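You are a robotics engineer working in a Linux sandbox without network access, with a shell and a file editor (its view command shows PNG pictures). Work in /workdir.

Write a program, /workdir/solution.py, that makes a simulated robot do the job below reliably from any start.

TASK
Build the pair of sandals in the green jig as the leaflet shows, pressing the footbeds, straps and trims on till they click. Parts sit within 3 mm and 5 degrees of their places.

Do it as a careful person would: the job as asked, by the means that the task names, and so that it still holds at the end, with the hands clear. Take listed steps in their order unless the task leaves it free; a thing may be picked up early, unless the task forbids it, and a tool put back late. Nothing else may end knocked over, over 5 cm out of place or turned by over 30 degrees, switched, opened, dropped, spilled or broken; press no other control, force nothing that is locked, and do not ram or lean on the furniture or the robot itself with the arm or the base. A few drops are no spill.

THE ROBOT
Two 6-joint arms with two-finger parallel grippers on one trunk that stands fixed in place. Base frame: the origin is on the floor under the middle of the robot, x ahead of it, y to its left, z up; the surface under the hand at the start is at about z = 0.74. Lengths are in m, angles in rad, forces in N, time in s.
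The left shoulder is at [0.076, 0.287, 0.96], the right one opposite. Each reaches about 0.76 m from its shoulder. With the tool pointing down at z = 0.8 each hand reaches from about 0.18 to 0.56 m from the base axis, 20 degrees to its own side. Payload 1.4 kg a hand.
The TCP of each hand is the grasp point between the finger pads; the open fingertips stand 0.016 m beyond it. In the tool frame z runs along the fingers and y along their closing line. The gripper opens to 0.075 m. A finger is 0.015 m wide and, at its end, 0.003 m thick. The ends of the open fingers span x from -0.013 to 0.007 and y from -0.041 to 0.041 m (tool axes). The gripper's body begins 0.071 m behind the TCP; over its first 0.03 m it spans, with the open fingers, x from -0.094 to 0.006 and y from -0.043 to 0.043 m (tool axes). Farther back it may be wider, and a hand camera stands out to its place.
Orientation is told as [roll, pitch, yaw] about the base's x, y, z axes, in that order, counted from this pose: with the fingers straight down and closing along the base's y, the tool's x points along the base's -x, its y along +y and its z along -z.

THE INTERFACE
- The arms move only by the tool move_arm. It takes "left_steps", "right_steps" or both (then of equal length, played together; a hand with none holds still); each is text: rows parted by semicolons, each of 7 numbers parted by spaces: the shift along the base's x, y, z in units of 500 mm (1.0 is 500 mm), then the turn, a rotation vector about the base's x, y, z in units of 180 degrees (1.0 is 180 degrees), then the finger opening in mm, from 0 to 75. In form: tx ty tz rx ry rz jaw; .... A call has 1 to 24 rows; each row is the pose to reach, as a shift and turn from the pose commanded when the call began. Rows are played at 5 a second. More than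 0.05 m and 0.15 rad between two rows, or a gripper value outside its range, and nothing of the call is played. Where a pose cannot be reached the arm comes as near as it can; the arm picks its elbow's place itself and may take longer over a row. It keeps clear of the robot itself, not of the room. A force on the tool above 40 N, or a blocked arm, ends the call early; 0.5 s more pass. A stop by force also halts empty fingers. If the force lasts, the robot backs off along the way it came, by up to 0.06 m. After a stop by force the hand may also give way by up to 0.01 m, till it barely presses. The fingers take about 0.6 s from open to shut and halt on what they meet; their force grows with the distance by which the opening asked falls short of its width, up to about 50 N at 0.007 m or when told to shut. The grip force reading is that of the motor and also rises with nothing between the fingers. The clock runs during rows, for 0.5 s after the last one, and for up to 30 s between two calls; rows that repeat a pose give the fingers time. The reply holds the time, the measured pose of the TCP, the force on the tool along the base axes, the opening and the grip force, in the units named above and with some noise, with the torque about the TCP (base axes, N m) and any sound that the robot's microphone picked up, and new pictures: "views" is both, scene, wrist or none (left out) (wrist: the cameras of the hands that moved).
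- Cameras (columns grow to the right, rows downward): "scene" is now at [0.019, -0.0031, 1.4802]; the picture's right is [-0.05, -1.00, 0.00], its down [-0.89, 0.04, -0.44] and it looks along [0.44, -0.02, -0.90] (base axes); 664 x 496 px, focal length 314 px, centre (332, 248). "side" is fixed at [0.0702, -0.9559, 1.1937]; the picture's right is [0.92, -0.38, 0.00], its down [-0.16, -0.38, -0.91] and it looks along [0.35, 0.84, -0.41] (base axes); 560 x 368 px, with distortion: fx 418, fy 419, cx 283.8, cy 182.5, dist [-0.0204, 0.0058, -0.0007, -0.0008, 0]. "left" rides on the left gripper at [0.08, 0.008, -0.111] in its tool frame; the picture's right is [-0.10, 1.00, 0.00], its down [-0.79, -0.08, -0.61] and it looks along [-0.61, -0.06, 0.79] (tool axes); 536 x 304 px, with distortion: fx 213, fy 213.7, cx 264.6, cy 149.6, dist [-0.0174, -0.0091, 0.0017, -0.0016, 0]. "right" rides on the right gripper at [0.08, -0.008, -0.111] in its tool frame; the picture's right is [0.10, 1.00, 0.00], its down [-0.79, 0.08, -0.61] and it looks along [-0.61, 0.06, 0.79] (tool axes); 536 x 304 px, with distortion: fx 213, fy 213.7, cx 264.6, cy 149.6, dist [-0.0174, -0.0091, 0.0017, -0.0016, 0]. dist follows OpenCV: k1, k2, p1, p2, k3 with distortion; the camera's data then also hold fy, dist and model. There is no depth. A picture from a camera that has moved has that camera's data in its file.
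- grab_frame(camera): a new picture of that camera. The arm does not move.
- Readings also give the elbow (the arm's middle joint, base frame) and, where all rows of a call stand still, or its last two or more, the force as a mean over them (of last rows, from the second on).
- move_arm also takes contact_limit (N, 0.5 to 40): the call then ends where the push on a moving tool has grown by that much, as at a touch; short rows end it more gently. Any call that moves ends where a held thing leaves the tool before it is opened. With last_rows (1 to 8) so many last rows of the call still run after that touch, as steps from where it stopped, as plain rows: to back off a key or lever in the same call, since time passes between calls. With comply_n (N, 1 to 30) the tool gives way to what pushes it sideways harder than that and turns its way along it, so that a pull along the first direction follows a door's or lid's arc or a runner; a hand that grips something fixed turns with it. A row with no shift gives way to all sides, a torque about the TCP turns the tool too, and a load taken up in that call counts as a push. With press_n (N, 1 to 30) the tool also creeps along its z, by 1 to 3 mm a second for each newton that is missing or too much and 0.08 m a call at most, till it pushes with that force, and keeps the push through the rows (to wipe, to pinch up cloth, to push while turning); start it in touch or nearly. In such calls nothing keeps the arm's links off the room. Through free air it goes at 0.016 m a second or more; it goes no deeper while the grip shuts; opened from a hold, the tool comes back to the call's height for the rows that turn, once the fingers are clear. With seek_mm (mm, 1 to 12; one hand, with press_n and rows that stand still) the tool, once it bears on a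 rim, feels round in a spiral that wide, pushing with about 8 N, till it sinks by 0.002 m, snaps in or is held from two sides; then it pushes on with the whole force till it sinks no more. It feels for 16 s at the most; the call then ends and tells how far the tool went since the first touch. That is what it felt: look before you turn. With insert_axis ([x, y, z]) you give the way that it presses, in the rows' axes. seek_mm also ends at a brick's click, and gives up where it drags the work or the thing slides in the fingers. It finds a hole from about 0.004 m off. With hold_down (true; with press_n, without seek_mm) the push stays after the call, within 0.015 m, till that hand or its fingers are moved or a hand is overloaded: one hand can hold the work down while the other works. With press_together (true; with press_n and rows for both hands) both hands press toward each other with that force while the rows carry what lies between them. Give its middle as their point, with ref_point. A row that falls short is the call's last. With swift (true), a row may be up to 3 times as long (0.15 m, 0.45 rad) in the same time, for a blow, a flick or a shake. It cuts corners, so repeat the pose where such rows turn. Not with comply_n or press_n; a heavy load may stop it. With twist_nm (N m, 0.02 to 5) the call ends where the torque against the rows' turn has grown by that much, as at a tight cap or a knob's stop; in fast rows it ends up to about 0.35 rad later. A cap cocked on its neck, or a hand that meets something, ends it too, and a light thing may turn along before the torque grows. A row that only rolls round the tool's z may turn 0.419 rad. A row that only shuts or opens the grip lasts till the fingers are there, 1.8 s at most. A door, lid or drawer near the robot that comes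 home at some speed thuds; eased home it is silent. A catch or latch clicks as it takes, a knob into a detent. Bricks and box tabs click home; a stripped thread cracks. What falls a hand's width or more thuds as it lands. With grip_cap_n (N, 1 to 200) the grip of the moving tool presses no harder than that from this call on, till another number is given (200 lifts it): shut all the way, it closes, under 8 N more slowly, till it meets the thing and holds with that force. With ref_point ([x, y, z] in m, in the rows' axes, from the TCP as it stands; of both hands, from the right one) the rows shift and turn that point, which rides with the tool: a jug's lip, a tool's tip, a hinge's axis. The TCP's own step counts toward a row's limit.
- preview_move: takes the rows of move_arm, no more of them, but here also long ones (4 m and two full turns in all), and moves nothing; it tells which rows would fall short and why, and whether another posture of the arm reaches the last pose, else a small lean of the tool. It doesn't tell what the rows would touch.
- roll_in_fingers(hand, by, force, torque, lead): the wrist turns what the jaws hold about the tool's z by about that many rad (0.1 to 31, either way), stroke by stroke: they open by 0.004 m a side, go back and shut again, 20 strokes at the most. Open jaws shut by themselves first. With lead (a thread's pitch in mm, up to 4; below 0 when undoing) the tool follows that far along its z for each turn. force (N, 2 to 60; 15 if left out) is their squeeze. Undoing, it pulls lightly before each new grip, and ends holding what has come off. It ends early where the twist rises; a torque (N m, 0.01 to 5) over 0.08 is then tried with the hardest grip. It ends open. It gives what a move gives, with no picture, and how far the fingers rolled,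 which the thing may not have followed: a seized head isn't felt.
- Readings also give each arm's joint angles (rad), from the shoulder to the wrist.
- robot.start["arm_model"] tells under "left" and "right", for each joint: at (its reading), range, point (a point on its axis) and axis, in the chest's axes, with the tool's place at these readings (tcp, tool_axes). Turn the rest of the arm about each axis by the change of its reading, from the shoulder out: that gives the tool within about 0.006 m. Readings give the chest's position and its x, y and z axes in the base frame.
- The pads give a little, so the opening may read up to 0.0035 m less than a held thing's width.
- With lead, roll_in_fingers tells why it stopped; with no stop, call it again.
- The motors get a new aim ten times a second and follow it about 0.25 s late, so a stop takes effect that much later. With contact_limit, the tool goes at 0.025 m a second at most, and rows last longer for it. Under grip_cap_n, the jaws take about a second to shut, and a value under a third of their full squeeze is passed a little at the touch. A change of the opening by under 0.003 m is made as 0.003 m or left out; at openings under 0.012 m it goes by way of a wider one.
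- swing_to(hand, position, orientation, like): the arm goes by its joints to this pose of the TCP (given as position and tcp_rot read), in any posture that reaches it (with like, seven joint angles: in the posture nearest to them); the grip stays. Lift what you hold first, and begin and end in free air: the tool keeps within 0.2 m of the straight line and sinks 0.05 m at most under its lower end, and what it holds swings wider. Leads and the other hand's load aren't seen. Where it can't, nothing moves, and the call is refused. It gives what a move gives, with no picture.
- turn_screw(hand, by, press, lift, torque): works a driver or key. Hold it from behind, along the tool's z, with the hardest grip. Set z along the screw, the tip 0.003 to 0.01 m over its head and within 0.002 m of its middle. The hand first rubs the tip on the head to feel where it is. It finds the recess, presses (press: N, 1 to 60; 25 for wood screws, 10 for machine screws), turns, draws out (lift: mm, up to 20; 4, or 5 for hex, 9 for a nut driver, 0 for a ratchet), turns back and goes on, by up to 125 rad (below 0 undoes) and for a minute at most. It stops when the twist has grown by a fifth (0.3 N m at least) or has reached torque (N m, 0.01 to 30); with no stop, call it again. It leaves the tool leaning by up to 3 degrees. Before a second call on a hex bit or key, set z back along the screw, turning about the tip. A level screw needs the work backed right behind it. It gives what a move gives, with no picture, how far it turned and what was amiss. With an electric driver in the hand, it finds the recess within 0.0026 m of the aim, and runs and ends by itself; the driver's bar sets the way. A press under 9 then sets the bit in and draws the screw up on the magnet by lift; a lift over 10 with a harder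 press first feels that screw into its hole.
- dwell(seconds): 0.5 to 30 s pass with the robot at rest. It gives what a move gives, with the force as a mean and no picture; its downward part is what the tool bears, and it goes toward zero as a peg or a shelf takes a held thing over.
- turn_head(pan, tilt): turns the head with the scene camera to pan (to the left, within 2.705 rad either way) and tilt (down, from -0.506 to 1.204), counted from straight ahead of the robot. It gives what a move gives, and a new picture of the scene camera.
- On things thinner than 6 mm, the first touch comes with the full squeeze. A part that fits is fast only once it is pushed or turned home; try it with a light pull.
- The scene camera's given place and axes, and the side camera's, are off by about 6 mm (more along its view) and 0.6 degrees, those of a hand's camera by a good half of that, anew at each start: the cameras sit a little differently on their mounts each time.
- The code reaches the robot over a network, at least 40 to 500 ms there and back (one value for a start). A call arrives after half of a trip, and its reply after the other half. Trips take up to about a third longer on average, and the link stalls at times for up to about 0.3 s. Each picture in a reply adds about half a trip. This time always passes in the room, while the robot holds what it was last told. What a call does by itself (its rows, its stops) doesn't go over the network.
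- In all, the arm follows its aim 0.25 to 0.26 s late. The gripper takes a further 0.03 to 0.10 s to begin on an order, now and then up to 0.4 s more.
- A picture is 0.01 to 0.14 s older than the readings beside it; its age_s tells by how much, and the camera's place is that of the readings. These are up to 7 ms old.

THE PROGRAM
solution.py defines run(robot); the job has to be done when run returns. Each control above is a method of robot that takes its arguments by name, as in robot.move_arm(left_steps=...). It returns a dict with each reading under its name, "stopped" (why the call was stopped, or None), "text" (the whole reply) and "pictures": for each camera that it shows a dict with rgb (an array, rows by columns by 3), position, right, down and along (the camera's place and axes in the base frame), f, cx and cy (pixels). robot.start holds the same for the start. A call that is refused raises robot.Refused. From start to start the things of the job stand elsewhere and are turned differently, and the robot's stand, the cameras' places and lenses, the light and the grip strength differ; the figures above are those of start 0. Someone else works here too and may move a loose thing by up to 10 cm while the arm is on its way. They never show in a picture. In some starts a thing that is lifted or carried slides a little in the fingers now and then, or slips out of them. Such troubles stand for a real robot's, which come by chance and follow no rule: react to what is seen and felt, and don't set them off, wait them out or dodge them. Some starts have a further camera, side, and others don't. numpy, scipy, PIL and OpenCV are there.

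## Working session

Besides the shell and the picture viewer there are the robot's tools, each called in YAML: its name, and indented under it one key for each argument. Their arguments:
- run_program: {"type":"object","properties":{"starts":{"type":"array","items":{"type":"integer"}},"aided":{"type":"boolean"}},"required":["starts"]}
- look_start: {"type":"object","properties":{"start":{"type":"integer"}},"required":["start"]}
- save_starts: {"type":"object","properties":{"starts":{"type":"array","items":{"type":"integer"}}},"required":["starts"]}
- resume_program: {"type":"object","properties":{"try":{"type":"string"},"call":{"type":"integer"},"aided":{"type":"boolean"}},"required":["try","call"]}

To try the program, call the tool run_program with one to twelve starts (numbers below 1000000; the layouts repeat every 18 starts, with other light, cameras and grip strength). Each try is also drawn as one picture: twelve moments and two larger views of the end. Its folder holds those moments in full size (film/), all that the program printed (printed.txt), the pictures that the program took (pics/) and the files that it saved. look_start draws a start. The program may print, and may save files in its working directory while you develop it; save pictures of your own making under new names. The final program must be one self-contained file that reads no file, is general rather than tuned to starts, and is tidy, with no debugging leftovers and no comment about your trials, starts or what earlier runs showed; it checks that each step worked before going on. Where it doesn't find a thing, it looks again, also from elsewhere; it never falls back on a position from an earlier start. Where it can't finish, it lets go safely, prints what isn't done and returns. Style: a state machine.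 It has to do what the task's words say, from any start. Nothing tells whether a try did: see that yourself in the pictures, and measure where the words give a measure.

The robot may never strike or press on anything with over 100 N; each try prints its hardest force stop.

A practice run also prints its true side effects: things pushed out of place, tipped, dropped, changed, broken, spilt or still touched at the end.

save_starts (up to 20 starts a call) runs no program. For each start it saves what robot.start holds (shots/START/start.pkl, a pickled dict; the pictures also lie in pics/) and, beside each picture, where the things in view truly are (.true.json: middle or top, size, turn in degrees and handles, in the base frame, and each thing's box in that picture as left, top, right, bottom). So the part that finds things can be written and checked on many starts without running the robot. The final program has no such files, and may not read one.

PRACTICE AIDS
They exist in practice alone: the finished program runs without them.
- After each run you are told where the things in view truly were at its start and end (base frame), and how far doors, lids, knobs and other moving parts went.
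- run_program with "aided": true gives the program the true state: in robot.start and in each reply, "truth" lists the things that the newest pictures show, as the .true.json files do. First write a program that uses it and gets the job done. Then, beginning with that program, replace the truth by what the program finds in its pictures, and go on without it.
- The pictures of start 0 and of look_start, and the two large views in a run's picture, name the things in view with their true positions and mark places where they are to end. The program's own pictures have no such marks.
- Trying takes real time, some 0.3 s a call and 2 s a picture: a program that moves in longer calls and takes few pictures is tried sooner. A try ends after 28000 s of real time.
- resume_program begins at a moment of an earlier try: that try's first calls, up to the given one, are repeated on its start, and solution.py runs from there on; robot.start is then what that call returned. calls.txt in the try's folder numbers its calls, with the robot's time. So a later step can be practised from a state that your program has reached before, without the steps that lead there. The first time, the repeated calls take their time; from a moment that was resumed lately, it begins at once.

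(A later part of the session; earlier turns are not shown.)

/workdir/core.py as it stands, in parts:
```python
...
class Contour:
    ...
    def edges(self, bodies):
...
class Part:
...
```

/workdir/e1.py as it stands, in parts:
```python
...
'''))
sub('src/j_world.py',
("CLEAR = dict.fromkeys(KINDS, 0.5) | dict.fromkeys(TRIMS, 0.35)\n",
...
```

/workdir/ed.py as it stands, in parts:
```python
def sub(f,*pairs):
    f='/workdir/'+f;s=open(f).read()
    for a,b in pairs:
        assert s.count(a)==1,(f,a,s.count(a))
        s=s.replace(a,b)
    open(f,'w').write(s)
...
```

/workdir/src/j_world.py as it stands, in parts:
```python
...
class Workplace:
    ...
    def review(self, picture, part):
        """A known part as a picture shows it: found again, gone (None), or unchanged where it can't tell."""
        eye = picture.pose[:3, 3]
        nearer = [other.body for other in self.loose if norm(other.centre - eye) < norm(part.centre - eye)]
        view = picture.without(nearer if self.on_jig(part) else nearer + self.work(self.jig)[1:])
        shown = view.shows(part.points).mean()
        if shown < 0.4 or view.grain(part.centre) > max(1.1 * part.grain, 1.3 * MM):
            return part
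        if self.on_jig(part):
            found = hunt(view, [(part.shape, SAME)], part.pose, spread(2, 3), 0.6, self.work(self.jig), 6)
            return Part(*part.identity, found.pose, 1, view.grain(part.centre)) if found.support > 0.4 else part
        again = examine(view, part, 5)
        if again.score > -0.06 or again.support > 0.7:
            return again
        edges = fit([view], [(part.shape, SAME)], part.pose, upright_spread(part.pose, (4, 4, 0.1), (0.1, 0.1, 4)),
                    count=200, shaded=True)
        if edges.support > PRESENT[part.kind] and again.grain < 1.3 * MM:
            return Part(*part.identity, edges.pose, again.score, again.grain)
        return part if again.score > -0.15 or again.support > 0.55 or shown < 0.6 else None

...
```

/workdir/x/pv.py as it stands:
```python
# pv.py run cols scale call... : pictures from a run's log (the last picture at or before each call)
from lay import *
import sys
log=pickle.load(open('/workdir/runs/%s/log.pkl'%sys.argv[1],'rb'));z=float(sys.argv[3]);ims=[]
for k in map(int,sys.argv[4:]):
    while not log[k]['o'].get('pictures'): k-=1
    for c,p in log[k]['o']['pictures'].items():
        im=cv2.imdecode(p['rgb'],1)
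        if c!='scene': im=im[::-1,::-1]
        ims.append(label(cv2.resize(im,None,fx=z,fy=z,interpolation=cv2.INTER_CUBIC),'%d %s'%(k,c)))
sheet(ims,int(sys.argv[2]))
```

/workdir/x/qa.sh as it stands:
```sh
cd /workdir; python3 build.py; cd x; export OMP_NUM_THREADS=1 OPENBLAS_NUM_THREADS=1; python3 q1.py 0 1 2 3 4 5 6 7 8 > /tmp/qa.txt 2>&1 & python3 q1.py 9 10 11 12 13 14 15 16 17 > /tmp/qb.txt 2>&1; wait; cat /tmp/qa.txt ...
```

```bash
cd /workdir; python3 - <<'E'
from ed import *
sub('src/j_world.py',("return Part(*part.identity, edges.pose, again.score, again.grain)","return Part(*part.identity, edges.pose, 0, again.grain)"))
E
./mk.sh; timeout 560 bash x/qa.sh
```

```text
0 [450. -30.] 19s fo:L0 f0(7) | an:L8 r8 L14 p36/45 f8(14) | bu:L10 r10 R10 f10(8)
1 [500.  20.] 11s to:L0 p38/45 r8 L27 f27(15)
2 [450.  20.] 12s 
3 [450.  20.] 11s 
4 [549.  70.] 22s ou:R0 r0 R37 f37(10) | co:L44 r44 L29 f29(11) | co:R19 r19 L44 f44(9) | an:L42 r42 R14 p45/36 f8(29) | fl:R44 f44(6)
5 [450.  70.] 21s co:L29 r29 L10 f10(7) | fo:L29 r29 L10 f10(10) | to:L0 r0 R0 p44/27 f18(14)
6 [450. -30.] 12s 
7 [500. -80.] 12s to:R14 r14 L0 p38/36 f18(16) | in:R45 r44 R18 f18(16)
8 [450.  20.] 10s an:L18 r18 L45 r44 L8 f8(15)
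9 [400. -80.] 17s in:L8 r8 L0 p38/45 f8(14) | an:L18 r17 L14 p36/45 f8(14) | bu:R10 r9 R9 f10(11)
10 [400.  70.] 22s STAGE inf flower [245.  -5.]->[360. 450.] l10 | in:L8 r9 R0 p44/36 f8(15) | bu:R21 r21 L10 f10(9) | bu:L19 r19 L9 f10(9)
11 [549. -30.] 17s co:L29 r29 L37 f37(10) | fo:FAIL[627. 485.]drag[-71. -71.] t37 L20 f19(inf) | to:L0 r0 R14 p68/65 f45(18) | in:R0 p44/36 r8 R27 f27(15) | fl:L44 f44(6)
12 [349. -30.] 25s STAGE inf buckle [ 193. -149.]->[ 315. -450.] r21 | STAGE inf buckle [180.  12.]->[374. 382.] l22 | co:R0 r0 R0 f0(6) | co:L0 r0 L9 f10(6) | fo:R0 r0 R9 f10(6) | fl:L29 f29(6)
13 [500.  20.] 11s 
14 [400. -80.] 20s STAGE inf buckle [ 241. -122.]->[ 297. -452.] r10 | co:L29 r29 L29 f28(8) | in:R0 p85/42 f35(14) | in:L8 r8 L0 p38/45 f8(14)
15 [449.  20.] 12s 
16 [400. -30.] 14s fo:L10 r9 L9 f10(6) | bu:L10 r9 L9 f10(8)
17 [400.  70.] 13s to:L14 p82/52 f45(13) | bu:L10 r9 L9 f10(12)
```

run_program:
  starts: [111,115,116,117,119,121,122,123,124,125,118,120]
  aided: true

```text
start 111: the program ran to its end; ended at 726 s after 223 calls; force stops 0; side effects: none; picture: runs/032_start111/film.png
truly, at the start (base frame, m): left outsole middle [0.447, 0.193, 0.757], turned -79.0 degrees; left cork platform middle [0.468, -0.3, 0.75], turned -90.0 degrees; right outsole middle [0.457, -0.181, 0.757], turned -88.0 degrees; right cork platform middle [0.52, 0.337, 0.75], turned -86.0 degrees; left footbed middle [0.567, 0.485, 0.745], turned -76.0 degrees; toe strap middle [0.269, 0.359, 0.752], turned -57.0 degrees; leather flower middle [0.353, 0.355, 0.745], turned 125.0 degrees; instep strap middle [0.295, 0.244, 0.769], turned -90.0 degrees; dress buckle middle [0.251, 0.257, 0.744], turned 88.0 degrees; ankle strap middle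 [0.262, 0.515, 0.751], turned -52.0 degrees; dome stud middle [0.278, 0.043, 0.746], turned -61.0 degrees; right footbed middle [0.567, -0.418, 0.745], turned -97.0 degrees; toe strap middle [0.269, -0.173, 0.752], turned -64.0 degrees; leather flower middle [0.313, -0.363, 0.745], turned 131.0 degrees; instep strap middle [0.375, -0.522, 0.753], turned 178.0 degrees; dress buckle middle [0.267, 0.148, 0.744], turned -23.0 degrees
truly, at the end (base frame, m): left outsole middle [0.45, 0.078, 0.765], turned -90.0 degrees; left cork platform middle [0.468, -0.3, 0.75], turned -90.0 degrees; right outsole middle [0.463, -0.044, 0.771], turned -85.0 degrees; right cork platform middle [0.52, 0.337, 0.75], turned -86.0 degrees; left footbed middle [0.567, 0.485, 0.745], turned -76.0 degrees; toe strap middle [0.269, 0.359, 0.752], turned -57.0 degrees; leather flower middle [0.353, 0.355, 0.745], turned 125.0 degrees; instep strap middle [0.295, 0.244, 0.769], turned -90.0 degrees; dress buckle middle [0.251, 0.257, 0.744], turned 88.0 degrees; ankle strap middle [0.262, 0.515, 0.751], turned -52.0 degrees; dome stud middle [0.278, 0.043, 0.746], turned -61.0 degrees; right footbed middle [0.567, -0.418, 0.745], turned -97.0 degrees; toe strap middle [0.269, -0.173, 0.752], turned -64.0 degrees; leather flower middle [0.313, -0.363, 0.745], turned 131.0 degrees; instep strap middle [0.375, -0.522, 0.753], turned 178.0 degrees; dress buckle middle [0.267, 0.148, 0.744], turned -23.0 degrees
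Setback: the right arm was stopped: stopped in row 6 (right hand): the held thing left the tool; the commanded pose is now the measured one
Setback: the outsole is not held as it should be
Setback: no outsole is found within reach
Setback: no outsole is found within reach
Setback: no outsole is found within reach
Setback: no outsole is found within reach
Not built in: right outsole, left cork, right cork, left footbed, right footbed, left toe, right toe, left instep, right instep, left ankle, right ankle, left flower, right flower, left buckle, right buckle, left dome, right dome

start 115: the program ran to its end; ended at 1474 s after 839 calls; force stops 0; side effects: none; picture: runs/032_start115/film.png
truly, at the start (base frame, m): left outsole middle [0.565, 0.1, 0.757], turned -95.0 degrees; left cork platform middle [0.526, -0.41, 0.75], turned -88.0 degrees; right outsole middle [0.584, -0.279, 0.757], turned -96.0 degrees; right cork platform middle [0.545, 0.216, 0.75], turned -91.0 degrees; left footbed middle [0.598, 0.367, 0.745], turned -88.0 degrees; toe strap middle [0.43, 0.421, 0.752], turned 94.0 degrees; leather flower middle [0.386, 0.065, 0.745], turned 106.0 degrees; instep strap middle [0.292, 0.25, 0.753], turned 100.0 degrees; dress buckle middle [0.312, 0.026, 0.744], turned -58.0 degrees; ankle strap middle [0.39, 0.334, 0.751], turned 78.0 degrees; dome stud middle [0.353, 0.21, 0.746], turned 8.0 degrees; right footbed middle [0.518, -0.515, 0.745], turned -90.0 degrees; toe strap middle [0.348, -0.537, 0.752], turned -15.0 degrees; leather flower middle [0.386, -0.328, 0.745], turned -154.0 degrees; instep strap middle [0.343, -0.626, 0.753], turned 166.0 degrees; dress buckle middle [0.318, -0.166, 0.744], turned 176.0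 degrees
truly, at the end (base frame, m): left outsole middle [0.501, -0.021, 0.765], turned -90.0 degrees; left cork platform middle [0.501, -0.021, 0.767], turned -90.0 degrees; right outsole middle [0.499, -0.138, 0.765], turned -90.0 degrees; right cork platform middle [0.5, -0.138, 0.767], turned -90.0 degrees; left footbed middle [0.501, -0.021, 0.783], turned -90.0 degrees; toe strap middle [0.572, -0.022, 0.801], turned -91.0 degrees; leather flower middle [0.572, -0.022, 0.823], turned 150.0 degrees; instep strap middle [0.526, -0.022, 0.809], turned -90.0 degrees; dress buckle middle [0.525, -0.137, 0.838], turned 90.0 degrees; ankle strap middle [0.449, -0.021, 0.818], turned 90.0 degrees; dome stud middle [0.449, -0.021, 0.858], turned -98.0 degrees; right footbed middle [0.499, -0.138, 0.783], turned -90.0 degrees; toe strap middle [0.571, -0.137, 0.801], turned -89.0 degrees; leather flower middle [0.571, -0.137, 0.823], turned -151.0 degrees; instep strap middle [0.525, -0.136, 0.809], turned 90.0 degrees; dress buckle middle [0.526, -0.022, 0.838], turned 89.0 degrees
Setback: the left arm was stopped: stopped in row 6 (left hand): the held thing left the tool; the commanded pose is now the measured one
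Setback: the cork is not held as it should be
Setback: the buckle does not go into its place in this grasp
Both sandals are built.

start 116: the program ran to its end; ended at 1163 s after 450 calls; force stops 0; side effects: none; picture: runs/032_start116/film.png
truly, at the start (base frame, m): left outsole middle [0.462, 0.218, 0.757], turned -86.0 degrees; left cork platform middle [0.487, -0.336, 0.75], turned -109.0 degrees; right outsole middle [0.468, -0.185, 0.757], turned -90.0 degrees; right cork platform middle [0.468, 0.342, 0.75], turned -96.0 degrees; left footbed middle [0.549, 0.525, 0.745], turned -112.0 degrees; toe strap middle [0.288, 0.362, 0.752], turned -76.0 degrees; leather flower middle [0.279, 0.457, 0.745], turned 106.0 degrees; instep strap middle [0.302, 0.196, 0.769], turned -88.0 degrees; dress buckle middle [0.236, 0.276, 0.744], turned -55.0 degrees; ankle strap middle [0.35, 0.546, 0.751], turned -132.0 degrees; dome stud middle [0.28, 0.14, 0.746], turned 86.0 degrees; right footbed middle [0.446, -0.501, 0.745], turned -89.0 degrees; toe strap middle [0.296, -0.258, 0.752], turned -103.0 degrees; leather flower middle [0.317, -0.339, 0.745], turned 47.0 degrees; instep strap middle [0.276, -0.479, 0.753], turned 2.0 degrees; dress buckle middle [0.26, 0.069, 0.744], turned 165.0 degrees
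truly, at the end (base frame, m): left outsole middle [0.451, 0.078, 0.765], turned -90.0 degrees; left cork platform middle [0.45, 0.078, 0.767], turned -90.0 degrees; right outsole middle [0.449, -0.038, 0.765], turned -90.0 degrees; right cork platform middle [0.449, -0.038, 0.767], turned -90.0 degrees; left footbed middle [0.451, 0.078, 0.783], turned -90.0 degrees; toe strap middle [0.313, 0.186, 0.752], turned 93.0 degrees; leather flower middle [0.279, 0.457, 0.745], turned 106.0 degrees; instep strap middle [0.302, 0.196, 0.769], turned -88.0 degrees; dress buckle middle [0.236, 0.276, 0.744], turned -55.0 degrees; ankle strap middle [0.35, 0.546, 0.751], turned -132.0 degrees; dome stud middle [0.28, 0.14, 0.746], turned 86.0 degrees; right footbed middle [0.449, -0.038, 0.783], turned -90.0 degrees; toe strap middle [0.522, 0.078, 0.801], turned 91.0 degrees; leather flower middle [0.317, -0.339, 0.745], turned 47.0 degrees; instep strap middle [0.276, -0.479, 0.753], turned 2.0 degrees; dress buckle middle [0.26, 0.069, 0.744], turned 165.0 degrees
Setback: the left arm was stopped: stopped in row 10 (left hand): the held thing left the tool; the commanded pose is now the measured one
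Setback: the toe is not held as it should be
Setback: no toe is found within reach
Setback: no toe is found within reach
Setback: no toe is found within reach
Setback: no toe is found within reach
Setback: no toe is found within reach
Not built in: right toe, left instep, right instep, left ankle, right ankle, left flower, right flower, left buckle, right buckle, left dome, right dome

start 117: the program ran to its end; ended at 1274 s after 785 calls; force stops 0; side effects: none; picture: runs/032_start117/film.png
truly, at the start (base frame, m): left outsole middle [0.4, 0.106, 0.757], turned -81.0 degrees; left cork platform middle [0.418, -0.4, 0.75], turned -90.0 degrees; right outsole middle [0.426, -0.261, 0.757], turned -83.0 degrees; right cork platform middle [0.495, 0.241, 0.75], turned -89.0 degrees; left footbed middle [0.453, 0.375, 0.745], turned -100.0 degrees; toe strap middle [0.246, 0.401, 0.752], turned 106.0 degrees; leather flower middle [0.331, 0.246, 0.745], turned 142.0 degrees; instep strap middle [0.229, 0.154, 0.753], turned -83.0 degrees; dress buckle middle [0.223, -0.119, 0.744], turned -66.0 degrees; ankle strap middle [0.195, 0.251, 0.751], turned -82.0 degrees; dome stud middle [0.203, -0.191, 0.746], turned -89.0 degrees; right footbed middle [0.461, -0.516, 0.745], turned -91.0 degrees; toe strap middle [0.259, -0.346, 0.752], turned 89.0 degrees; leather flower middle [0.195, -0.267, 0.745], turned 147.0 degrees; instep strap middle [0.216, -0.439, 0.753], turned 177.0 degrees; dress buckle middle [0.265, -0.269, 0.744], turned 28.0 degrees
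truly, at the end (base frame, m): left outsole middle [0.399, -0.021, 0.765], turned -90.0 degrees; left cork platform middle [0.399, -0.021, 0.767], turned -90.0 degrees; right outsole middle [0.399, -0.139, 0.765], turned -90.0 degrees; right cork platform middle [0.398, -0.139, 0.767], turned -90.0 degrees; left footbed middle [0.399, -0.021, 0.783], turned -90.0 degrees; toe strap middle [0.47, -0.022, 0.801], turned 90.0 degrees; leather flower middle [0.47, -0.022, 0.823], turned 150.0 degrees; instep strap middle [0.425, -0.021, 0.809], turned 89.0 degrees; dress buckle middle [0.425, -0.022, 0.838], turned -90.0 degrees; ankle strap middle [0.347, -0.021, 0.818], turned 90.0 degrees; dome stud middle [0.347, -0.022, 0.858], turned 62.0 degrees; right footbed middle [0.399, -0.139, 0.783], turned -90.0 degrees; toe strap middle [0.47, -0.139, 0.801], turned -90.0 degrees; leather flower middle [0.47, -0.139, 0.823], turned 30.0 degrees; instep strap middle [0.425, -0.14, 0.809], turned -90.0 degrees; dress buckle middle [0.425, -0.139, 0.838], turned 90.0 degrees
Setback: the right arm was stopped: stopped in row 6 (right hand): the held thing left the tool; the commanded pose is now the measured one
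Setback: the footbed is not held as it should be
Both sandals are built.

start 119: the program ran to its end; ended at 160 s after 67 calls; force stops 0; side effects: none; picture: runs/032_start119/film.png
truly, at the start (base frame, m): left outsole middle [0.568, 0.175, 0.757], turned -90.0 degrees; left cork platform middle [0.55, -0.335, 0.75], turned -93.0 degrees; right outsole middle [0.551, -0.216, 0.757], turned -89.0 degrees; right cork platform middle [0.607, 0.286, 0.75], turned 93.0 degrees; left footbed middle [0.627, 0.485, 0.745], turned -155.0 degrees; toe strap middle [0.36, 0.439, 0.752], turned 168.0 degrees; leather flower middle [0.401, 0.08, 0.745], turned -70.0 degrees; instep strap middle [0.347, 0.219, 0.753], turned -87.0 degrees; dress buckle middle [0.41, 0.184, 0.744], turned -143.0 degrees; ankle strap middle [0.461, 0.419, 0.751], turned -57.0 degrees; dome stud middle [0.341, -0.144, 0.746], turned 134.0 degrees; right footbed middle [0.614, -0.498, 0.745], turned -94.0 degrees; toe strap middle [0.393, -0.24, 0.752], turned -87.0 degrees; leather flower middle [0.35, -0.046, 0.745], turned 105.0 degrees; instep strap middle [0.371, -0.365, 0.753], turned 18.0 degrees; dress buckle middle [0.343, 0.007, 0.744], turned 8.0 degrees
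truly, at the end (base frame, m): left outsole middle [0.568, 0.175, 0.757], turned -90.0 degrees; left cork platform middle [0.55, -0.335, 0.75], turned -93.0 degrees; right outsole middle [0.551, -0.216, 0.757], turned -89.0 degrees; right cork platform middle [0.607, 0.286, 0.75], turned 93.0 degrees; left footbed middle [0.627, 0.485, 0.745], turned -155.0 degrees; toe strap middle [0.36, 0.439, 0.752], turned 168.0 degrees; leather flower middle [0.401, 0.08, 0.745], turned -70.0 degrees; instep strap middle [0.347, 0.219, 0.753], turned -87.0 degrees; dress buckle middle [0.41, 0.184, 0.744], turned -143.0 degrees; ankle strap middle [0.461, 0.419, 0.751], turned -57.0 degrees; dome stud middle [0.341, -0.144, 0.746], turned 134.0 degrees; right footbed middle [0.614, -0.498, 0.745], turned -94.0 degrees; toe strap middle [0.393, -0.24, 0.752], turned -87.0 degrees; leather flower middle [0.35, -0.046, 0.745], turned 105.0 degrees; instep strap middle [0.371, -0.365, 0.753], turned 18.0 degrees; dress buckle middle [0.343, 0.007, 0.744], turned 8.0 degrees
Setback: the jig is not to be seen
Setback: the jig is not to be seen
Setback: the jig is not to be seen
Setback: the jig is not to be seen
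Setback: the jig is not to be seen
Setback: the jig is not to be seen
Setback: the jig is not to be seen
Setback: the jig is not to be seen
Setback: the jig is not to be seen
Setback: the jig is not to be seen
Setback: the jig is not to be seen
Setback: the jig is not to be seen
Setback: the jig is not to be seen
Not built in: left outsole, right outsole, left cork, right cork, left footbed, right footbed, left toe, right toe, left instep, right instep, left ankle, right ankle, left flower, right flower, left buckle, right buckle, left dome, right dome

start 121: the program ran to its end; ended at 1217 s after 737 calls; force stops 0; side effects: none; picture: runs/032_start121/film.png
truly, at the start (base frame, m): left outsole middle [0.518, 0.225, 0.757], turned -90.0 degrees; left cork platform middle [0.519, -0.311, 0.75], turned -90.0 degrees; right outsole middle [0.518, -0.185, 0.757], turned -90.0 degrees; right cork platform middle [0.544, 0.348, 0.75], turned -88.0 degrees; left footbed middle [0.549, 0.488, 0.745], turned -86.0 degrees; toe strap middle [0.337, 0.361, 0.761], turned -121.0 degrees; leather flower middle [0.303, 0.143, 0.745], turned 83.0 degrees; instep strap middle [0.345, 0.268, 0.753], turned -8.0 degrees; dress buckle middle [0.313, 0.059, 0.744], turned -119.0 degrees; ankle strap middle [0.362, 0.474, 0.751], turned 34.0 degrees; dome stud middle [0.527, 0.153, 0.746], turned 87.0 degrees; right footbed middle [0.518, -0.415, 0.745], turned -90.0 degrees; toe strap middle [0.336, -0.253, 0.752], turned 22.0 degrees; leather flower middle [0.325, -0.347, 0.745], turned -57.0 degrees; instep strap middle [0.339, -0.44, 0.753], turned 4.0 degrees; dress buckle middle [0.313, -0.125, 0.744], turned -115.0 degrees
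truly, at the end (base frame, m): left outsole middle [0.499, 0.078, 0.765], turned -90.0 degrees; left cork platform middle [0.5, 0.078, 0.767], turned -90.0 degrees; right outsole middle [0.499, -0.039, 0.765], turned -90.0 degrees; right cork platform middle [0.499, -0.039, 0.767], turned -90.0 degrees; left footbed middle [0.499, 0.078, 0.783], turned -90.0 degrees; toe strap middle [0.571, 0.078, 0.801], turned -90.0 degrees; leather flower middle [0.571, 0.078, 0.823], turned 150.0 degrees; instep strap middle [0.525, 0.078, 0.809], turned 90.0 degrees; dress buckle middle [0.525, 0.078, 0.838], turned 90.0 degrees; ankle strap middle [0.447, 0.078, 0.818], turned 90.0 degrees; dome stud middle [0.447, 0.077, 0.858], turned 72.0 degrees; right footbed middle [0.499, -0.039, 0.783], turned -90.0 degrees; toe strap middle [0.571, -0.038, 0.801], turned -90.0 degrees; leather flower middle [0.571, -0.038, 0.823], turned -91.0 degrees; instep strap middle [0.525, -0.039, 0.809], turned -90.0 degrees; dress buckle middle [0.525, -0.039, 0.838], turned -90.0 degrees
Both sandals are built.

start 122: the program ran to its end; ended at 1532 s after 947 calls; force stops 0; side effects: none; picture: runs/032_start122/film.png
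truly, at the start (base frame, m): left outsole middle [0.445, 0.11, 0.757], turned -95.0 degrees; left cork platform middle [0.483, -0.406, 0.75], turned -87.0 degrees; right outsole middle [0.444, -0.283, 0.757], turned -96.0 degrees; right cork platform middle [0.605, 0.259, 0.75], turned 101.0 degrees; left footbed middle [0.484, 0.485, 0.745], turned -179.0 degrees; toe strap middle [0.225, 0.248, 0.752], turned -128.0 degrees; leather flower middle [0.322, 0.217, 0.745], turned -161.0 degrees; instep strap middle [0.211, 0.101, 0.753], turned -108.0 degrees; dress buckle middle [0.241, -0.122, 0.744], turned -78.0 degrees; ankle strap middle [0.282, 0.373, 0.751], turned -153.0 degrees; dome stud middle [0.284, 0.16, 0.746], turned 45.0 degrees; right footbed middle [0.562, -0.531, 0.745], turned -92.0 degrees; toe strap middle [0.262, -0.23, 0.752], turned -153.0 degrees; leather flower middle [0.197, -0.19, 0.745], turned -43.0 degrees; instep strap middle [0.333, -0.559, 0.753], turned -4.0 degrees; dress buckle middle [0.253, -0.333, 0.744], turned 95.0 degrees
truly, at the end (base frame, m): left outsole middle [0.4, -0.021, 0.765], turned -90.0 degrees; left cork platform middle [0.399, -0.021, 0.767], turned -90.0 degrees; right outsole middle [0.399, -0.138, 0.765], turned -89.0 degrees; right cork platform middle [0.398, -0.138, 0.767], turned -89.0 degrees; left footbed middle [0.4, -0.021, 0.783], turned -90.0 degrees; toe strap middle [0.472, -0.022, 0.801], turned 90.0 degrees; leather flower middle [0.472, -0.022, 0.823], turned -150.0 degrees; instep strap middle [0.426, -0.022, 0.809], turned -89.0 degrees; dress buckle middle [0.426, -0.022, 0.838], turned -91.0 degrees; ankle strap middle [0.348, -0.021, 0.818], turned 89.0 degrees; dome stud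 middle [0.348, -0.021, 0.858], turned 77.0 degrees; right footbed middle [0.399, -0.138, 0.783], turned -89.0 degrees; toe strap middle [0.471, -0.136, 0.801], turned -89.0 degrees; leather flower middle [0.471, -0.137, 0.823], turned -149.0 degrees; instep strap middle [0.425, -0.138, 0.809], turned -89.0 degrees; dress buckle middle [0.425, -0.137, 0.838], turned 90.0 degrees
Setback: the right arm was stopped: stopped in row 3 (right hand): the held thing left the tool; the commanded pose is now the measured one
Setback: the instep is not held as it should be
Setback: the instep does not go into its place in this grasp
Both sandals are built.

start 123: the program ran to its end; ended at 1253 s after 856 calls; force stops 0; side effects: none; picture: runs/032_start123/film.png
truly, at the start (base frame, m): left outsole middle [0.485, 0.216, 0.757], turned -90.0 degrees; left cork platform middle [0.522, -0.335, 0.75], turned -111.0 degrees; right outsole middle [0.494, -0.157, 0.757], turned -85.0 degrees; right cork platform middle [0.474, 0.334, 0.75], turned -85.0 degrees; left footbed middle [0.59, 0.478, 0.745], turned -91.0 degrees; toe strap middle [0.252, 0.238, 0.752], turned -97.0 degrees; leather flower middle [0.321, 0.235, 0.745], turned 60.0 degrees; instep strap middle [0.271, 0.504, 0.753], turned 102.0 degrees; dress buckle middle [0.328, 0.174, 0.744], turned 154.0 degrees; ankle strap middle [0.299, 0.361, 0.751], turned 72.0 degrees; dome stud middle [0.298, -0.057, 0.746], turned 77.0 degrees; right footbed middle [0.509, -0.496, 0.745], turned -90.0 degrees; toe strap middle [0.312, -0.174, 0.752], turned 70.0 degrees; leather flower middle [0.303, -0.267, 0.745], turned 108.0 degrees; instep strap middle [0.306, -0.382, 0.753], turned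 -144.0 degrees; dress buckle middle [0.25, -0.015, 0.744], turned 109.0 degrees
truly, at the end (base frame, m): left outsole middle [0.449, 0.078, 0.765], turned -90.0 degrees; left cork platform middle [0.449, 0.078, 0.767], turned -90.0 degrees; right outsole middle [0.45, -0.038, 0.765], turned -91.0 degrees; right cork platform middle [0.449, -0.038, 0.767], turned -91.0 degrees; left footbed middle [0.449, 0.078, 0.783], turned -90.0 degrees; toe strap middle [0.521, 0.078, 0.801], turned 90.0 degrees; leather flower middle [0.521, 0.078, 0.823], turned 151.0 degrees; instep strap middle [0.475, 0.077, 0.809], turned -90.0 degrees; dress buckle middle [0.475, 0.078, 0.838], turned 90.0 degrees; ankle strap middle [0.397, 0.077, 0.818], turned -90.0 degrees; dome stud middle [0.398, -0.037, 0.858], turned 62.0 degrees; right footbed middle [0.45, -0.038, 0.783], turned -91.0 degrees; toe strap middle [0.521, -0.039, 0.801], turned -91.0 degrees; leather flower middle [0.521, -0.039, 0.823], turned 29.0 degrees; instep strap middle [0.475, -0.038, 0.809], turned 89.0 degrees; dress buckle middle [0.475, -0.038, 0.838], turned 89.0 degrees
Setback: the right arm was stopped: stopped in row 7 (right hand): the held thing left the tool; the commanded pose is now the measured one
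Setback: the cork is not held as it should be
Setback: the right hand has missed the toe
Both sandals are built.

start 124: the program ran to its end; ended at 936 s after 259 calls; force stops 0; side effects: none; picture: runs/032_start124/film.png
truly, at the start (base frame, m): left outsole middle [0.418, 0.175, 0.757], turned -90.0 degrees; left cork platform middle [0.418, -0.35, 0.75], turned -90.0 degrees; right outsole middle [0.442, -0.238, 0.757], turned -94.0 degrees; right cork platform middle [0.432, 0.286, 0.75], turned -92.0 degrees; left footbed middle [0.466, 0.481, 0.745], turned 154.0 degrees; toe strap middle [0.226, 0.262, 0.752], turned -62.0 degrees; leather flower middle [0.249, 0.149, 0.745], turned 157.0 degrees; instep strap middle [0.333, 0.488, 0.753], turned -86.0 degrees; dress buckle middle [0.203, -0.129, 0.744], turned 11.0 degrees; ankle strap middle [0.247, 0.367, 0.751], turned 73.0 degrees; dome stud middle [0.236, 0.09, 0.746], turned 109.0 degrees; right footbed middle [0.444, -0.455, 0.745], turned -91.0 degrees; toe strap middle [0.246, -0.214, 0.752], turned 18.0 degrees; leather flower middle [0.289, -0.465, 0.745], turned 176.0 degrees; instep strap middle [0.292, -0.569, 0.753], turned 89.0 degrees; dress buckle middle [0.199, -0.017, 0.744], turned 80.0 degrees
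truly, at the end (base frame, m): left outsole middle [0.434, 0.082, 0.77], turned -102.0 degrees; left cork platform middle [0.418, -0.35, 0.75], turned -90.0 degrees; right outsole middle [0.399, -0.088, 0.765], turned -90.0 degrees; right cork platform middle [0.432, 0.286, 0.75], turned -92.0 degrees; left footbed middle [0.466, 0.481, 0.745], turned 154.0 degrees; toe strap middle [0.226, 0.262, 0.752], turned -62.0 degrees; leather flower middle [0.249, 0.149, 0.745], turned 157.0 degrees; instep strap middle [0.333, 0.488, 0.753], turned -86.0 degrees; dress buckle middle [0.203, -0.129, 0.744], turned 11.0 degrees; ankle strap middle [0.247, 0.367, 0.751], turned 73.0 degrees; dome stud middle [0.236, 0.09, 0.746], turned 109.0 degrees; right footbed middle [0.444, -0.455, 0.745], turned -91.0 degrees; toe strap middle [0.246, -0.214, 0.752], turned 18.0 degrees; leather flower middle [0.289, -0.465, 0.745], turned 176.0 degrees; instep strap middle [0.292, -0.569, 0.753], turned 89.0 degrees; dress buckle middle [0.199, -0.017, 0.744], turned 80.0 degrees
Setback: the left arm was stopped: stopped in row 6 (left hand): the held thing left the tool; the commanded pose is now the measured one
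Setback: the outsole is not held as it should be
Setback: no outsole is found within reach
Setback: no outsole is found within reach
Setback: no outsole is found within reach
Setback: no outsole is found within reach
Setback: no outsole is found within reach
Not built in: left outsole, left cork, right cork, left footbed, right footbed, left toe, right toe, left instep, right instep, left ankle, right ankle, left flower, right flower, left buckle, right buckle, left dome, right dome

start 125: the program ran to its end; ended at 1335 s after 870 calls; force stops 0; side effects: none; picture: runs/032_start125/film.png
truly, at the start (base frame, m): left outsole middle [0.446, 0.232, 0.757], turned -84.0 degrees; left cork platform middle [0.451, -0.244, 0.75], turned -90.0 degrees; right outsole middle [0.416, -0.12, 0.757], turned -98.0 degrees; right cork platform middle [0.473, 0.373, 0.75], turned -90.0 degrees; left footbed middle [0.401, 0.56, 0.745], turned -89.0 degrees; toe strap middle [0.231, 0.567, 0.752], turned 172.0 degrees; leather flower middle [0.221, 0.477, 0.745], turned -131.0 degrees; instep strap middle [0.301, 0.376, 0.753], turned -76.0 degrees; dress buckle middle [0.209, 0.142, 0.744], turned 171.0 degrees; ankle strap middle [0.215, 0.217, 0.751], turned 110.0 degrees; dome stud middle [0.23, -0.036, 0.746], turned 0.0 degrees; right footbed middle [0.449, -0.397, 0.745], turned -97.0 degrees; toe strap middle [0.214, -0.363, 0.752], turned 76.0 degrees; leather flower middle [0.199, -0.255, 0.745], turned -15.0 degrees; instep strap middle [0.245, -0.482, 0.753], turned -2.0 degrees; dress buckle middle [0.214, -0.161, 0.744], turned -152.0 degrees
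truly, at the end (base frame, m): left outsole middle [0.399, 0.129, 0.765], turned -90.0 degrees; left cork platform middle [0.399, 0.129, 0.767], turned -90.0 degrees; right outsole middle [0.399, 0.011, 0.765], turned -90.0 degrees; right cork platform middle [0.399, 0.012, 0.767], turned -90.0 degrees; left footbed middle [0.399, 0.129, 0.783], turned -90.0 degrees; toe strap middle [0.471, 0.129, 0.801], turned -90.0 degrees; leather flower middle [0.471, 0.129, 0.823], turned -91.0 degrees; instep strap middle [0.425, 0.128, 0.809], turned -90.0 degrees; dress buckle middle [0.425, 0.129, 0.838], turned 90.0 degrees; ankle strap middle [0.348, 0.129, 0.818], turned 90.0 degrees; dome stud middle [0.347, 0.012, 0.858], turned -105.0 degrees; right footbed middle [0.399, 0.011, 0.783], turned -90.0 degrees; toe strap middle [0.471, 0.011, 0.801], turned 90.0 degrees; leather flower middle [0.471, 0.012, 0.823], turned -92.0 degrees; instep strap middle [0.425, 0.012, 0.809], turned 90.0 degrees; dress buckle middle [0.425, 0.012, 0.838], turned 90.0 degrees
Setback: the buckle does not go into its place in this grasp
Setback: the dome does not go into its place in this grasp
Both sandals are built.

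start 118: the program ran to its end; ended at 1352 s after 829 calls; force stops 0; side effects: none; picture: runs/032_start118/film.png
truly, at the start (base frame, m): left outsole middle [0.424, 0.28, 0.757], turned -86.0 degrees; left cork platform middle [0.418, -0.25, 0.75], turned -90.0 degrees; right outsole middle [0.408, -0.095, 0.757], turned -95.0 degrees; right cork platform middle [0.418, 0.39, 0.75], turned -90.0 degrees; left footbed middle [0.448, 0.624, 0.745], turned -12.0 degrees; toe strap middle [0.246, 0.401, 0.752], turned -13.0 degrees; leather flower middle [0.245, -0.005, 0.745], turned -147.0 degrees; instep strap middle [0.199, 0.297, 0.753], turned 92.0 degrees; dress buckle middle [0.251, 0.21, 0.744], turned 159.0 degrees; ankle strap middle [0.243, 0.54, 0.751], turned 92.0 degrees; dome stud middle [0.196, 0.144, 0.746], turned -44.0 degrees; right footbed middle [0.478, -0.364, 0.745], turned -92.0 degrees; toe strap middle [0.252, -0.231, 0.752], turned -113.0 degrees; leather flower middle [0.275, -0.331, 0.745], turned 117.0 degrees; instep strap middle [0.285, -0.434, 0.753], turned 141.0 degrees; dress buckle middle [0.183, -0.249, 0.744], turned -138.0 degrees
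truly, at the end (base frame, m): left outsole middle [0.4, 0.127, 0.765], turned -90.0 degrees; left cork platform middle [0.4, 0.128, 0.767], turned -90.0 degrees; right outsole middle [0.401, 0.011, 0.765], turned -90.0 degrees; right cork platform middle [0.401, 0.011, 0.767], turned -90.0 degrees; left footbed middle [0.4, 0.127, 0.783], turned -90.0 degrees; toe strap middle [0.471, 0.127, 0.801], turned -90.0 degrees; leather flower middle [0.471, 0.127, 0.823], turned 150.0 degrees; instep strap middle [0.425, 0.127, 0.809], turned 90.0 degrees; dress buckle middle [0.425, 0.127, 0.838], turned -90.0 degrees; ankle strap middle [0.348, 0.126, 0.818], turned -90.0 degrees; dome stud middle [0.348, 0.127, 0.858], turned 32.0 degrees; right footbed middle [0.401, 0.011, 0.783], turned -90.0 degrees; toe strap middle [0.473, 0.012, 0.802], turned 91.0 degrees; leather flower middle [0.473, 0.012, 0.824], turned 91.0 degrees; instep strap middle [0.426, 0.012, 0.809], turned 91.0 degrees; dress buckle middle [0.426, 0.012, 0.838], turned -89.0 degrees
Setback: the left arm was stopped: stopped in row 9 (left hand): the held thing left the tool; the commanded pose is now the measured one
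Setback: the footbed is not held as it should be
Setback: the left arm was stopped: stopped in row 9 (left hand): the held thing left the tool; the commanded pose is now the measured one
Setback: the ankle is not held as it should be
Both sandals are built.

start 120: the program ran to its end; ended at 1262 s after 770 calls; force stops 0; side effects: none; picture: runs/032_start120/film.png
truly, at the start (base frame, m): left outsole middle [0.37, 0.137, 0.757], turned -89.0 degrees; left cork platform middle [0.417, -0.353, 0.75], turned 97.0 degrees; right outsole middle [0.403, -0.229, 0.757], turned -88.0 degrees; right cork platform middle [0.453, 0.288, 0.75], turned 99.0 degrees; left footbed middle [0.419, 0.495, 0.745], turned 20.0 degrees; toe strap middle [0.267, 0.251, 0.752], turned 130.0 degrees; leather flower middle [0.179, 0.279, 0.745], turned 157.0 degrees; instep strap middle [0.198, 0.161, 0.753], turned 175.0 degrees; dress buckle middle [0.193, -0.149, 0.744], turned -30.0 degrees; ankle strap middle [0.232, 0.439, 0.751], turned 74.0 degrees; dome stud middle [0.245, 0.354, 0.746], turned -133.0 degrees; right footbed middle [0.357, -0.517, 0.745], turned 108.0 degrees; toe strap middle [0.213, -0.27, 0.752], turned 22.0 degrees; leather flower middle [0.208, -0.343, 0.745], turned -177.0 degrees; instep strap middle [0.182, -0.447, 0.753], turned 91.0 degrees; dress buckle middle [0.18, 0.012, 0.744], turned 141.0 degrees
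truly, at the end (base frame, m): left outsole middle [0.35, 0.029, 0.765], turned -90.0 degrees; left cork platform middle [0.351, 0.028, 0.767], turned -90.0 degrees; right outsole middle [0.349, -0.088, 0.765], turned -90.0 degrees; right cork platform middle [0.349, -0.088, 0.767], turned -90.0 degrees; left footbed middle [0.35, 0.029, 0.783], turned -90.0 degrees; toe strap middle [0.422, 0.028, 0.801], turned -90.0 degrees; leather flower middle [0.422, 0.028, 0.823], turned -90.0 degrees; instep strap middle [0.376, 0.029, 0.809], turned 90.0 degrees; dress buckle middle [0.375, -0.088, 0.838], turned 90.0 degrees; ankle strap middle [0.298, 0.028, 0.818], turned -90.0 degrees; dome stud middle [0.298, 0.028, 0.858], turned -27.0 degrees; right footbed middle [0.349, -0.088, 0.783], turned -90.0 degrees; toe strap middle [0.42, -0.088, 0.801], turned -90.0 degrees; leather flower middle [0.42, -0.088, 0.823], turned 150.0 degrees; instep strap middle [0.375, -0.087, 0.809], turned 89.0 degrees; dress buckle middle [0.376, 0.028, 0.838], turned 89.0 degrees
Setback: the cork is not where it was seen
Setback: the footbed is not where it was seen
Both sandals are built.
```

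```bash
cd /workdir; cp -r src v/src_032; for s in 111 115 116 117 122 123 124 118; do echo "== $s"; grep -v "    fit" runs/032_start$s/trace.txt | grep -B5 -A9 "left the tool" | cut -c1-150; done
```

```text
== 111
  82  223s approach  cpu 2
  87  230s     lower [-0.7  0.3 -1.8  1.4  2.9 -0.4]
  90  235s take  cpu 0
  91  236s lift  cpu 0
  92  236s inspect fit w=6.9 cpu 0
  93  240s !! bring the right arm was stopped: stopped in row 6 (right hand): the held thing left the tool; the commanded pose is now the measured one
  93  240s bring  cpu 0
  95  242s recover  cpu 0
  97  246s !! inspect the outsole is not held as it should be
  97  246s inspect  cpu 0
  97  246s recover  cpu 0
  99  251s search missing outsole cpu 3
 101  258s search missing outsole cpu 3
 103  267s search missing outsole cpu 3
 105  275s search missing outsole cpu 3
== 115
 101  237s search missing  cpu 0
 101  237s choose cork side -1 arm 1 at [548.1 215.3 750. ] tilt 37 rss 179 cpu 0
 104  249s approach  cpu 1
 107  254s     lower [-0.8 -0.2 -0.6  0.7  1.8  2.2]
 110  260s take  cpu 0
 111  262s !! lift the left arm was stopped: stopped in row 6 (left hand): the held thing left the tool; the commanded pose is now the measured one
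 111  262s lift  cpu 0
 113  264s recover  cpu 0
 115  268s !! inspect the cork is not held as it should be
 115  268s inspect  cpu 0
 115  268s recover  cpu 0
 117  272s search missing  cpu 2
 117  272s search missing  cpu 0
 117  272s choose cork side 1 arm -1 at [ 526.9 -408.1  750. ] tilt 20 rss 187 cpu 0
 120  284s approach  cpu 1
== 116
 237  471s approach  cpu 1
 242  478s     lower [ 0.6 -0.6 -0.3 -1.8 -0.5 -3.7]
 245  483s take  cpu 0
 246  485s lift  cpu 0
 247  485s inspect pass w=2.8 cpu 1
 248  489s !! hand_over the left arm was stopped: stopped in row 10 (left hand): the held thing left the tool; the commanded pose is now the measured 
 248  489s hand_over  cpu 0
 250  492s recover  cpu 0
 252  496s !! inspect the toe is not held as it should be
 252  496s inspect  cpu 0
 252  496s recover  cpu 0
 254  499s search missing toe cpu 3
 256  506s search missing toe cpu 3
 259  517s search missing toe cpu 4
 261  524s search missing toe cpu 4
== 117
 178  386s search missing  cpu 0
 178  386s choose footbed side -1 arm -1 at [ 452.9 -513.8  745.4] tilt 10 rss 281 cpu 0
 180  390s approach  cpu 1
 184  395s     lower [-0.1  1.7 -0.8  4.5  4.  -0.6]
 187  400s take  cpu 0
 188  402s !! lift the right arm was stopped: stopped in row 6 (right hand): the held thing left the tool; the commanded pose is now the measured one
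 188  402s lift  cpu 0
 190  405s recover  cpu 0
 192  408s !! inspect the footbed is not held as it should be
 192  408s inspect  cpu 0
 192  408s recover  cpu 0
 194  412s search missing  cpu 3
 194  412s search missing  cpu 0
 194  412s choose footbed side -1 arm -1 at [ 450.7 -512.2  745.4] tilt 10 rss 281 cpu 0
 196  418s approach  cpu 1
== 122
 372  690s approach  cpu 0
 376  694s     lower [-0.8  0.6 -2.7  0.4  0.1 -0.9]
 379  698s take  cpu 0
 380  700s lift  cpu 0
 381  700s inspect pass w=3.0 cpu 1
 382  702s !! hand_over the right arm was stopped: stopped in row 3 (right hand): the held thing left the tool; the commanded pose is now the measured
 382  702s hand_over  cpu 0
 384  705s recover  cpu 0
 386  708s !! inspect the instep is not held as it should be
 386  708s inspect  cpu 0
 386  708s recover  cpu 0
 388  711s search missing instep cpu 4
 390  719s search missing instep cpu 4
 392  727s search missing  cpu 4
 392  727s search missing  cpu 0
== 123
 122  265s approach  cpu 1
 126  269s     lower [-0.2 -0.8 -1.4 -0.4  1.2  0.3]
 129  274s take  cpu 0
 130  276s lift  cpu 0
 131  276s inspect fit w=55.7 cpu 0
 132  278s !! bring the right arm was stopped: stopped in row 7 (right hand): the held thing left the tool; the commanded pose is now the measured one
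 132  278s bring  cpu 0
 134  281s recover  cpu 0
 136  284s !! inspect the cork is not held as it should be
 136  284s inspect  cpu 0
 136  284s recover  cpu 0
 138  288s search missing  cpu 2
 138  288s search missing  cpu 0
 138  288s choose cork side 1 arm -1 at [ 533.1 -230.5  750. ] tilt 37 rss 185 cpu 0
 140  292s approach  cpu 1
== 124
  46  176s approach  cpu 1
  49  181s     lower [ 0.3 -0.5 -0.6 -0.5  2.1 -1.6]
  52  187s take  cpu 0
  53  189s lift  cpu 0
  54  189s inspect fit w=7.4 cpu 0
  55  192s !! bring the left arm was stopped: stopped in row 6 (left hand): the held thing left the tool; the commanded pose is now the measured one
  55  192s bring  cpu 0
  57  194s recover  cpu 0
  59  198s !! inspect the outsole is not held as it should be
  59  198s inspect  cpu 0
  59  198s recover  cpu 0
  61  204s search missing outsole cpu 3
  63  211s search missing outsole cpu 2
  65  217s search missing outsole dome cpu 2
  67  222s search missing outsole dome cpu 4
== 118
 171  362s approach  cpu 1
 175  367s     lower [ 1.7  0.   0.8 -0.7 -2.6 -2.8]
 178  372s take  cpu 0
 179  374s lift  cpu 0
 180  374s inspect fit w=55.9 cpu 0
 181  377s !! bring the left arm was stopped: stopped in row 9 (left hand): the held thing left the tool; the commanded pose is now the measured one
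 181  377s bring  cpu 0
 183  380s recover  cpu 0
 185  383s !! inspect the footbed is not held as it should be
 185  383s inspect  cpu 0
 185  383s recover  cpu 0
 187  388s search missing  cpu 3
 187  388s search missing  cpu 0
 187  388s choose footbed side 1 arm 1 at [491.2 446.8 745.4] tilt 10 rss 337 cpu 0
 189  394s approach  cpu 1
--
 490  855s approach  cpu 0
 493  858s     lower [-1.1 -0.8 -2.1 -3.   8.4  5.4]
 496  863s take  cpu 0
 497  865s lift  cpu 0
 498  865s inspect pass w=3.0 cpu 1
 499  869s !! hand_over the left arm was stopped: stopped in row 9 (left hand): the held thing left the tool; the commanded pose is now the measured o
 499  869s hand_over  cpu 0
 501  871s recover  cpu 0
 503  874s !! inspect the ankle is not held as it should be
 503  874s inspect  cpu 0
 503  874s recover  cpu 0
 505  879s search missing ankle cpu 4
 507  889s search missing ankle cpu 4
 509  897s search missing  cpu 4
 509  897s search missing  cpu 0
```

```bash
cd /workdir/x; python3 pv.py 032_start119 2 1 5 6 7 8; head -20 ../runs/032_start119/trace.txt
```

```text
   1    0s     fit find_fingers 0.95 387 [ 5.4 -0.9 -5.   2.8 -1.2 -0.5]
   3    5s     fit find_fingers 0.93 369 [ 0.3  0.5  0.  -0.3 -1.2 -0. ]
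   5   10s     fit find_jig 0.09 1097 [-0.1  0.8 -0.   0.   0.  -1.6]
   6   13s     fit find_jig 0.09 1020 [-0.1 -0.6  0.  -0.  -0.   2.2]
   7   17s     fit find_jig 0.08 1048 [ -1.2   0.2   0.   -0.   -0.  -19.3]
   7   17s !! survey the jig is not to be seen
   7   17s survey  cpu 7
   7   17s recover  cpu 0
   8   17s     fit find_fingers 0.37 394 [ 0.  -0.  -0.1  0.2 -0.1  0.1]
   9   17s     fit find_fingers 0.29 365 [ 0.   0.   0.   0.3 -0.1 -0.1]
  10   22s     fit find_jig 0.09 1085 [-0.1 -1.3 -0.   0.  -0.  -0. ]
  11   25s     fit find_jig 0.09 1011 [ 0.1 -5.   0.   0.   0.   3.5]
  12   29s     fit find_jig 0.09 1046 [-0.3 -6.8  0.   0.   0.  -2. ]
  12   29s !! survey the jig is not to be seen
  12   29s survey  cpu 7
  12   29s recover  cpu 0
  13   29s     fit find_fingers 0.36 394 [ 0.  -0.  -0.1  0.2 -0.1  0.1]
  14   29s     fit find_fingers 0.29 365 [ 0.   0.   0.   0.3 -0.1 -0.1]
  15   34s     fit find_jig 0.08 1079 [-0.5 -0.4 -0.   0.   0.  -3.2]
  16   37s     fit find_jig 0.09 1018 [-0.2 -0.4  0.   0.  -0.  -0.4]
```

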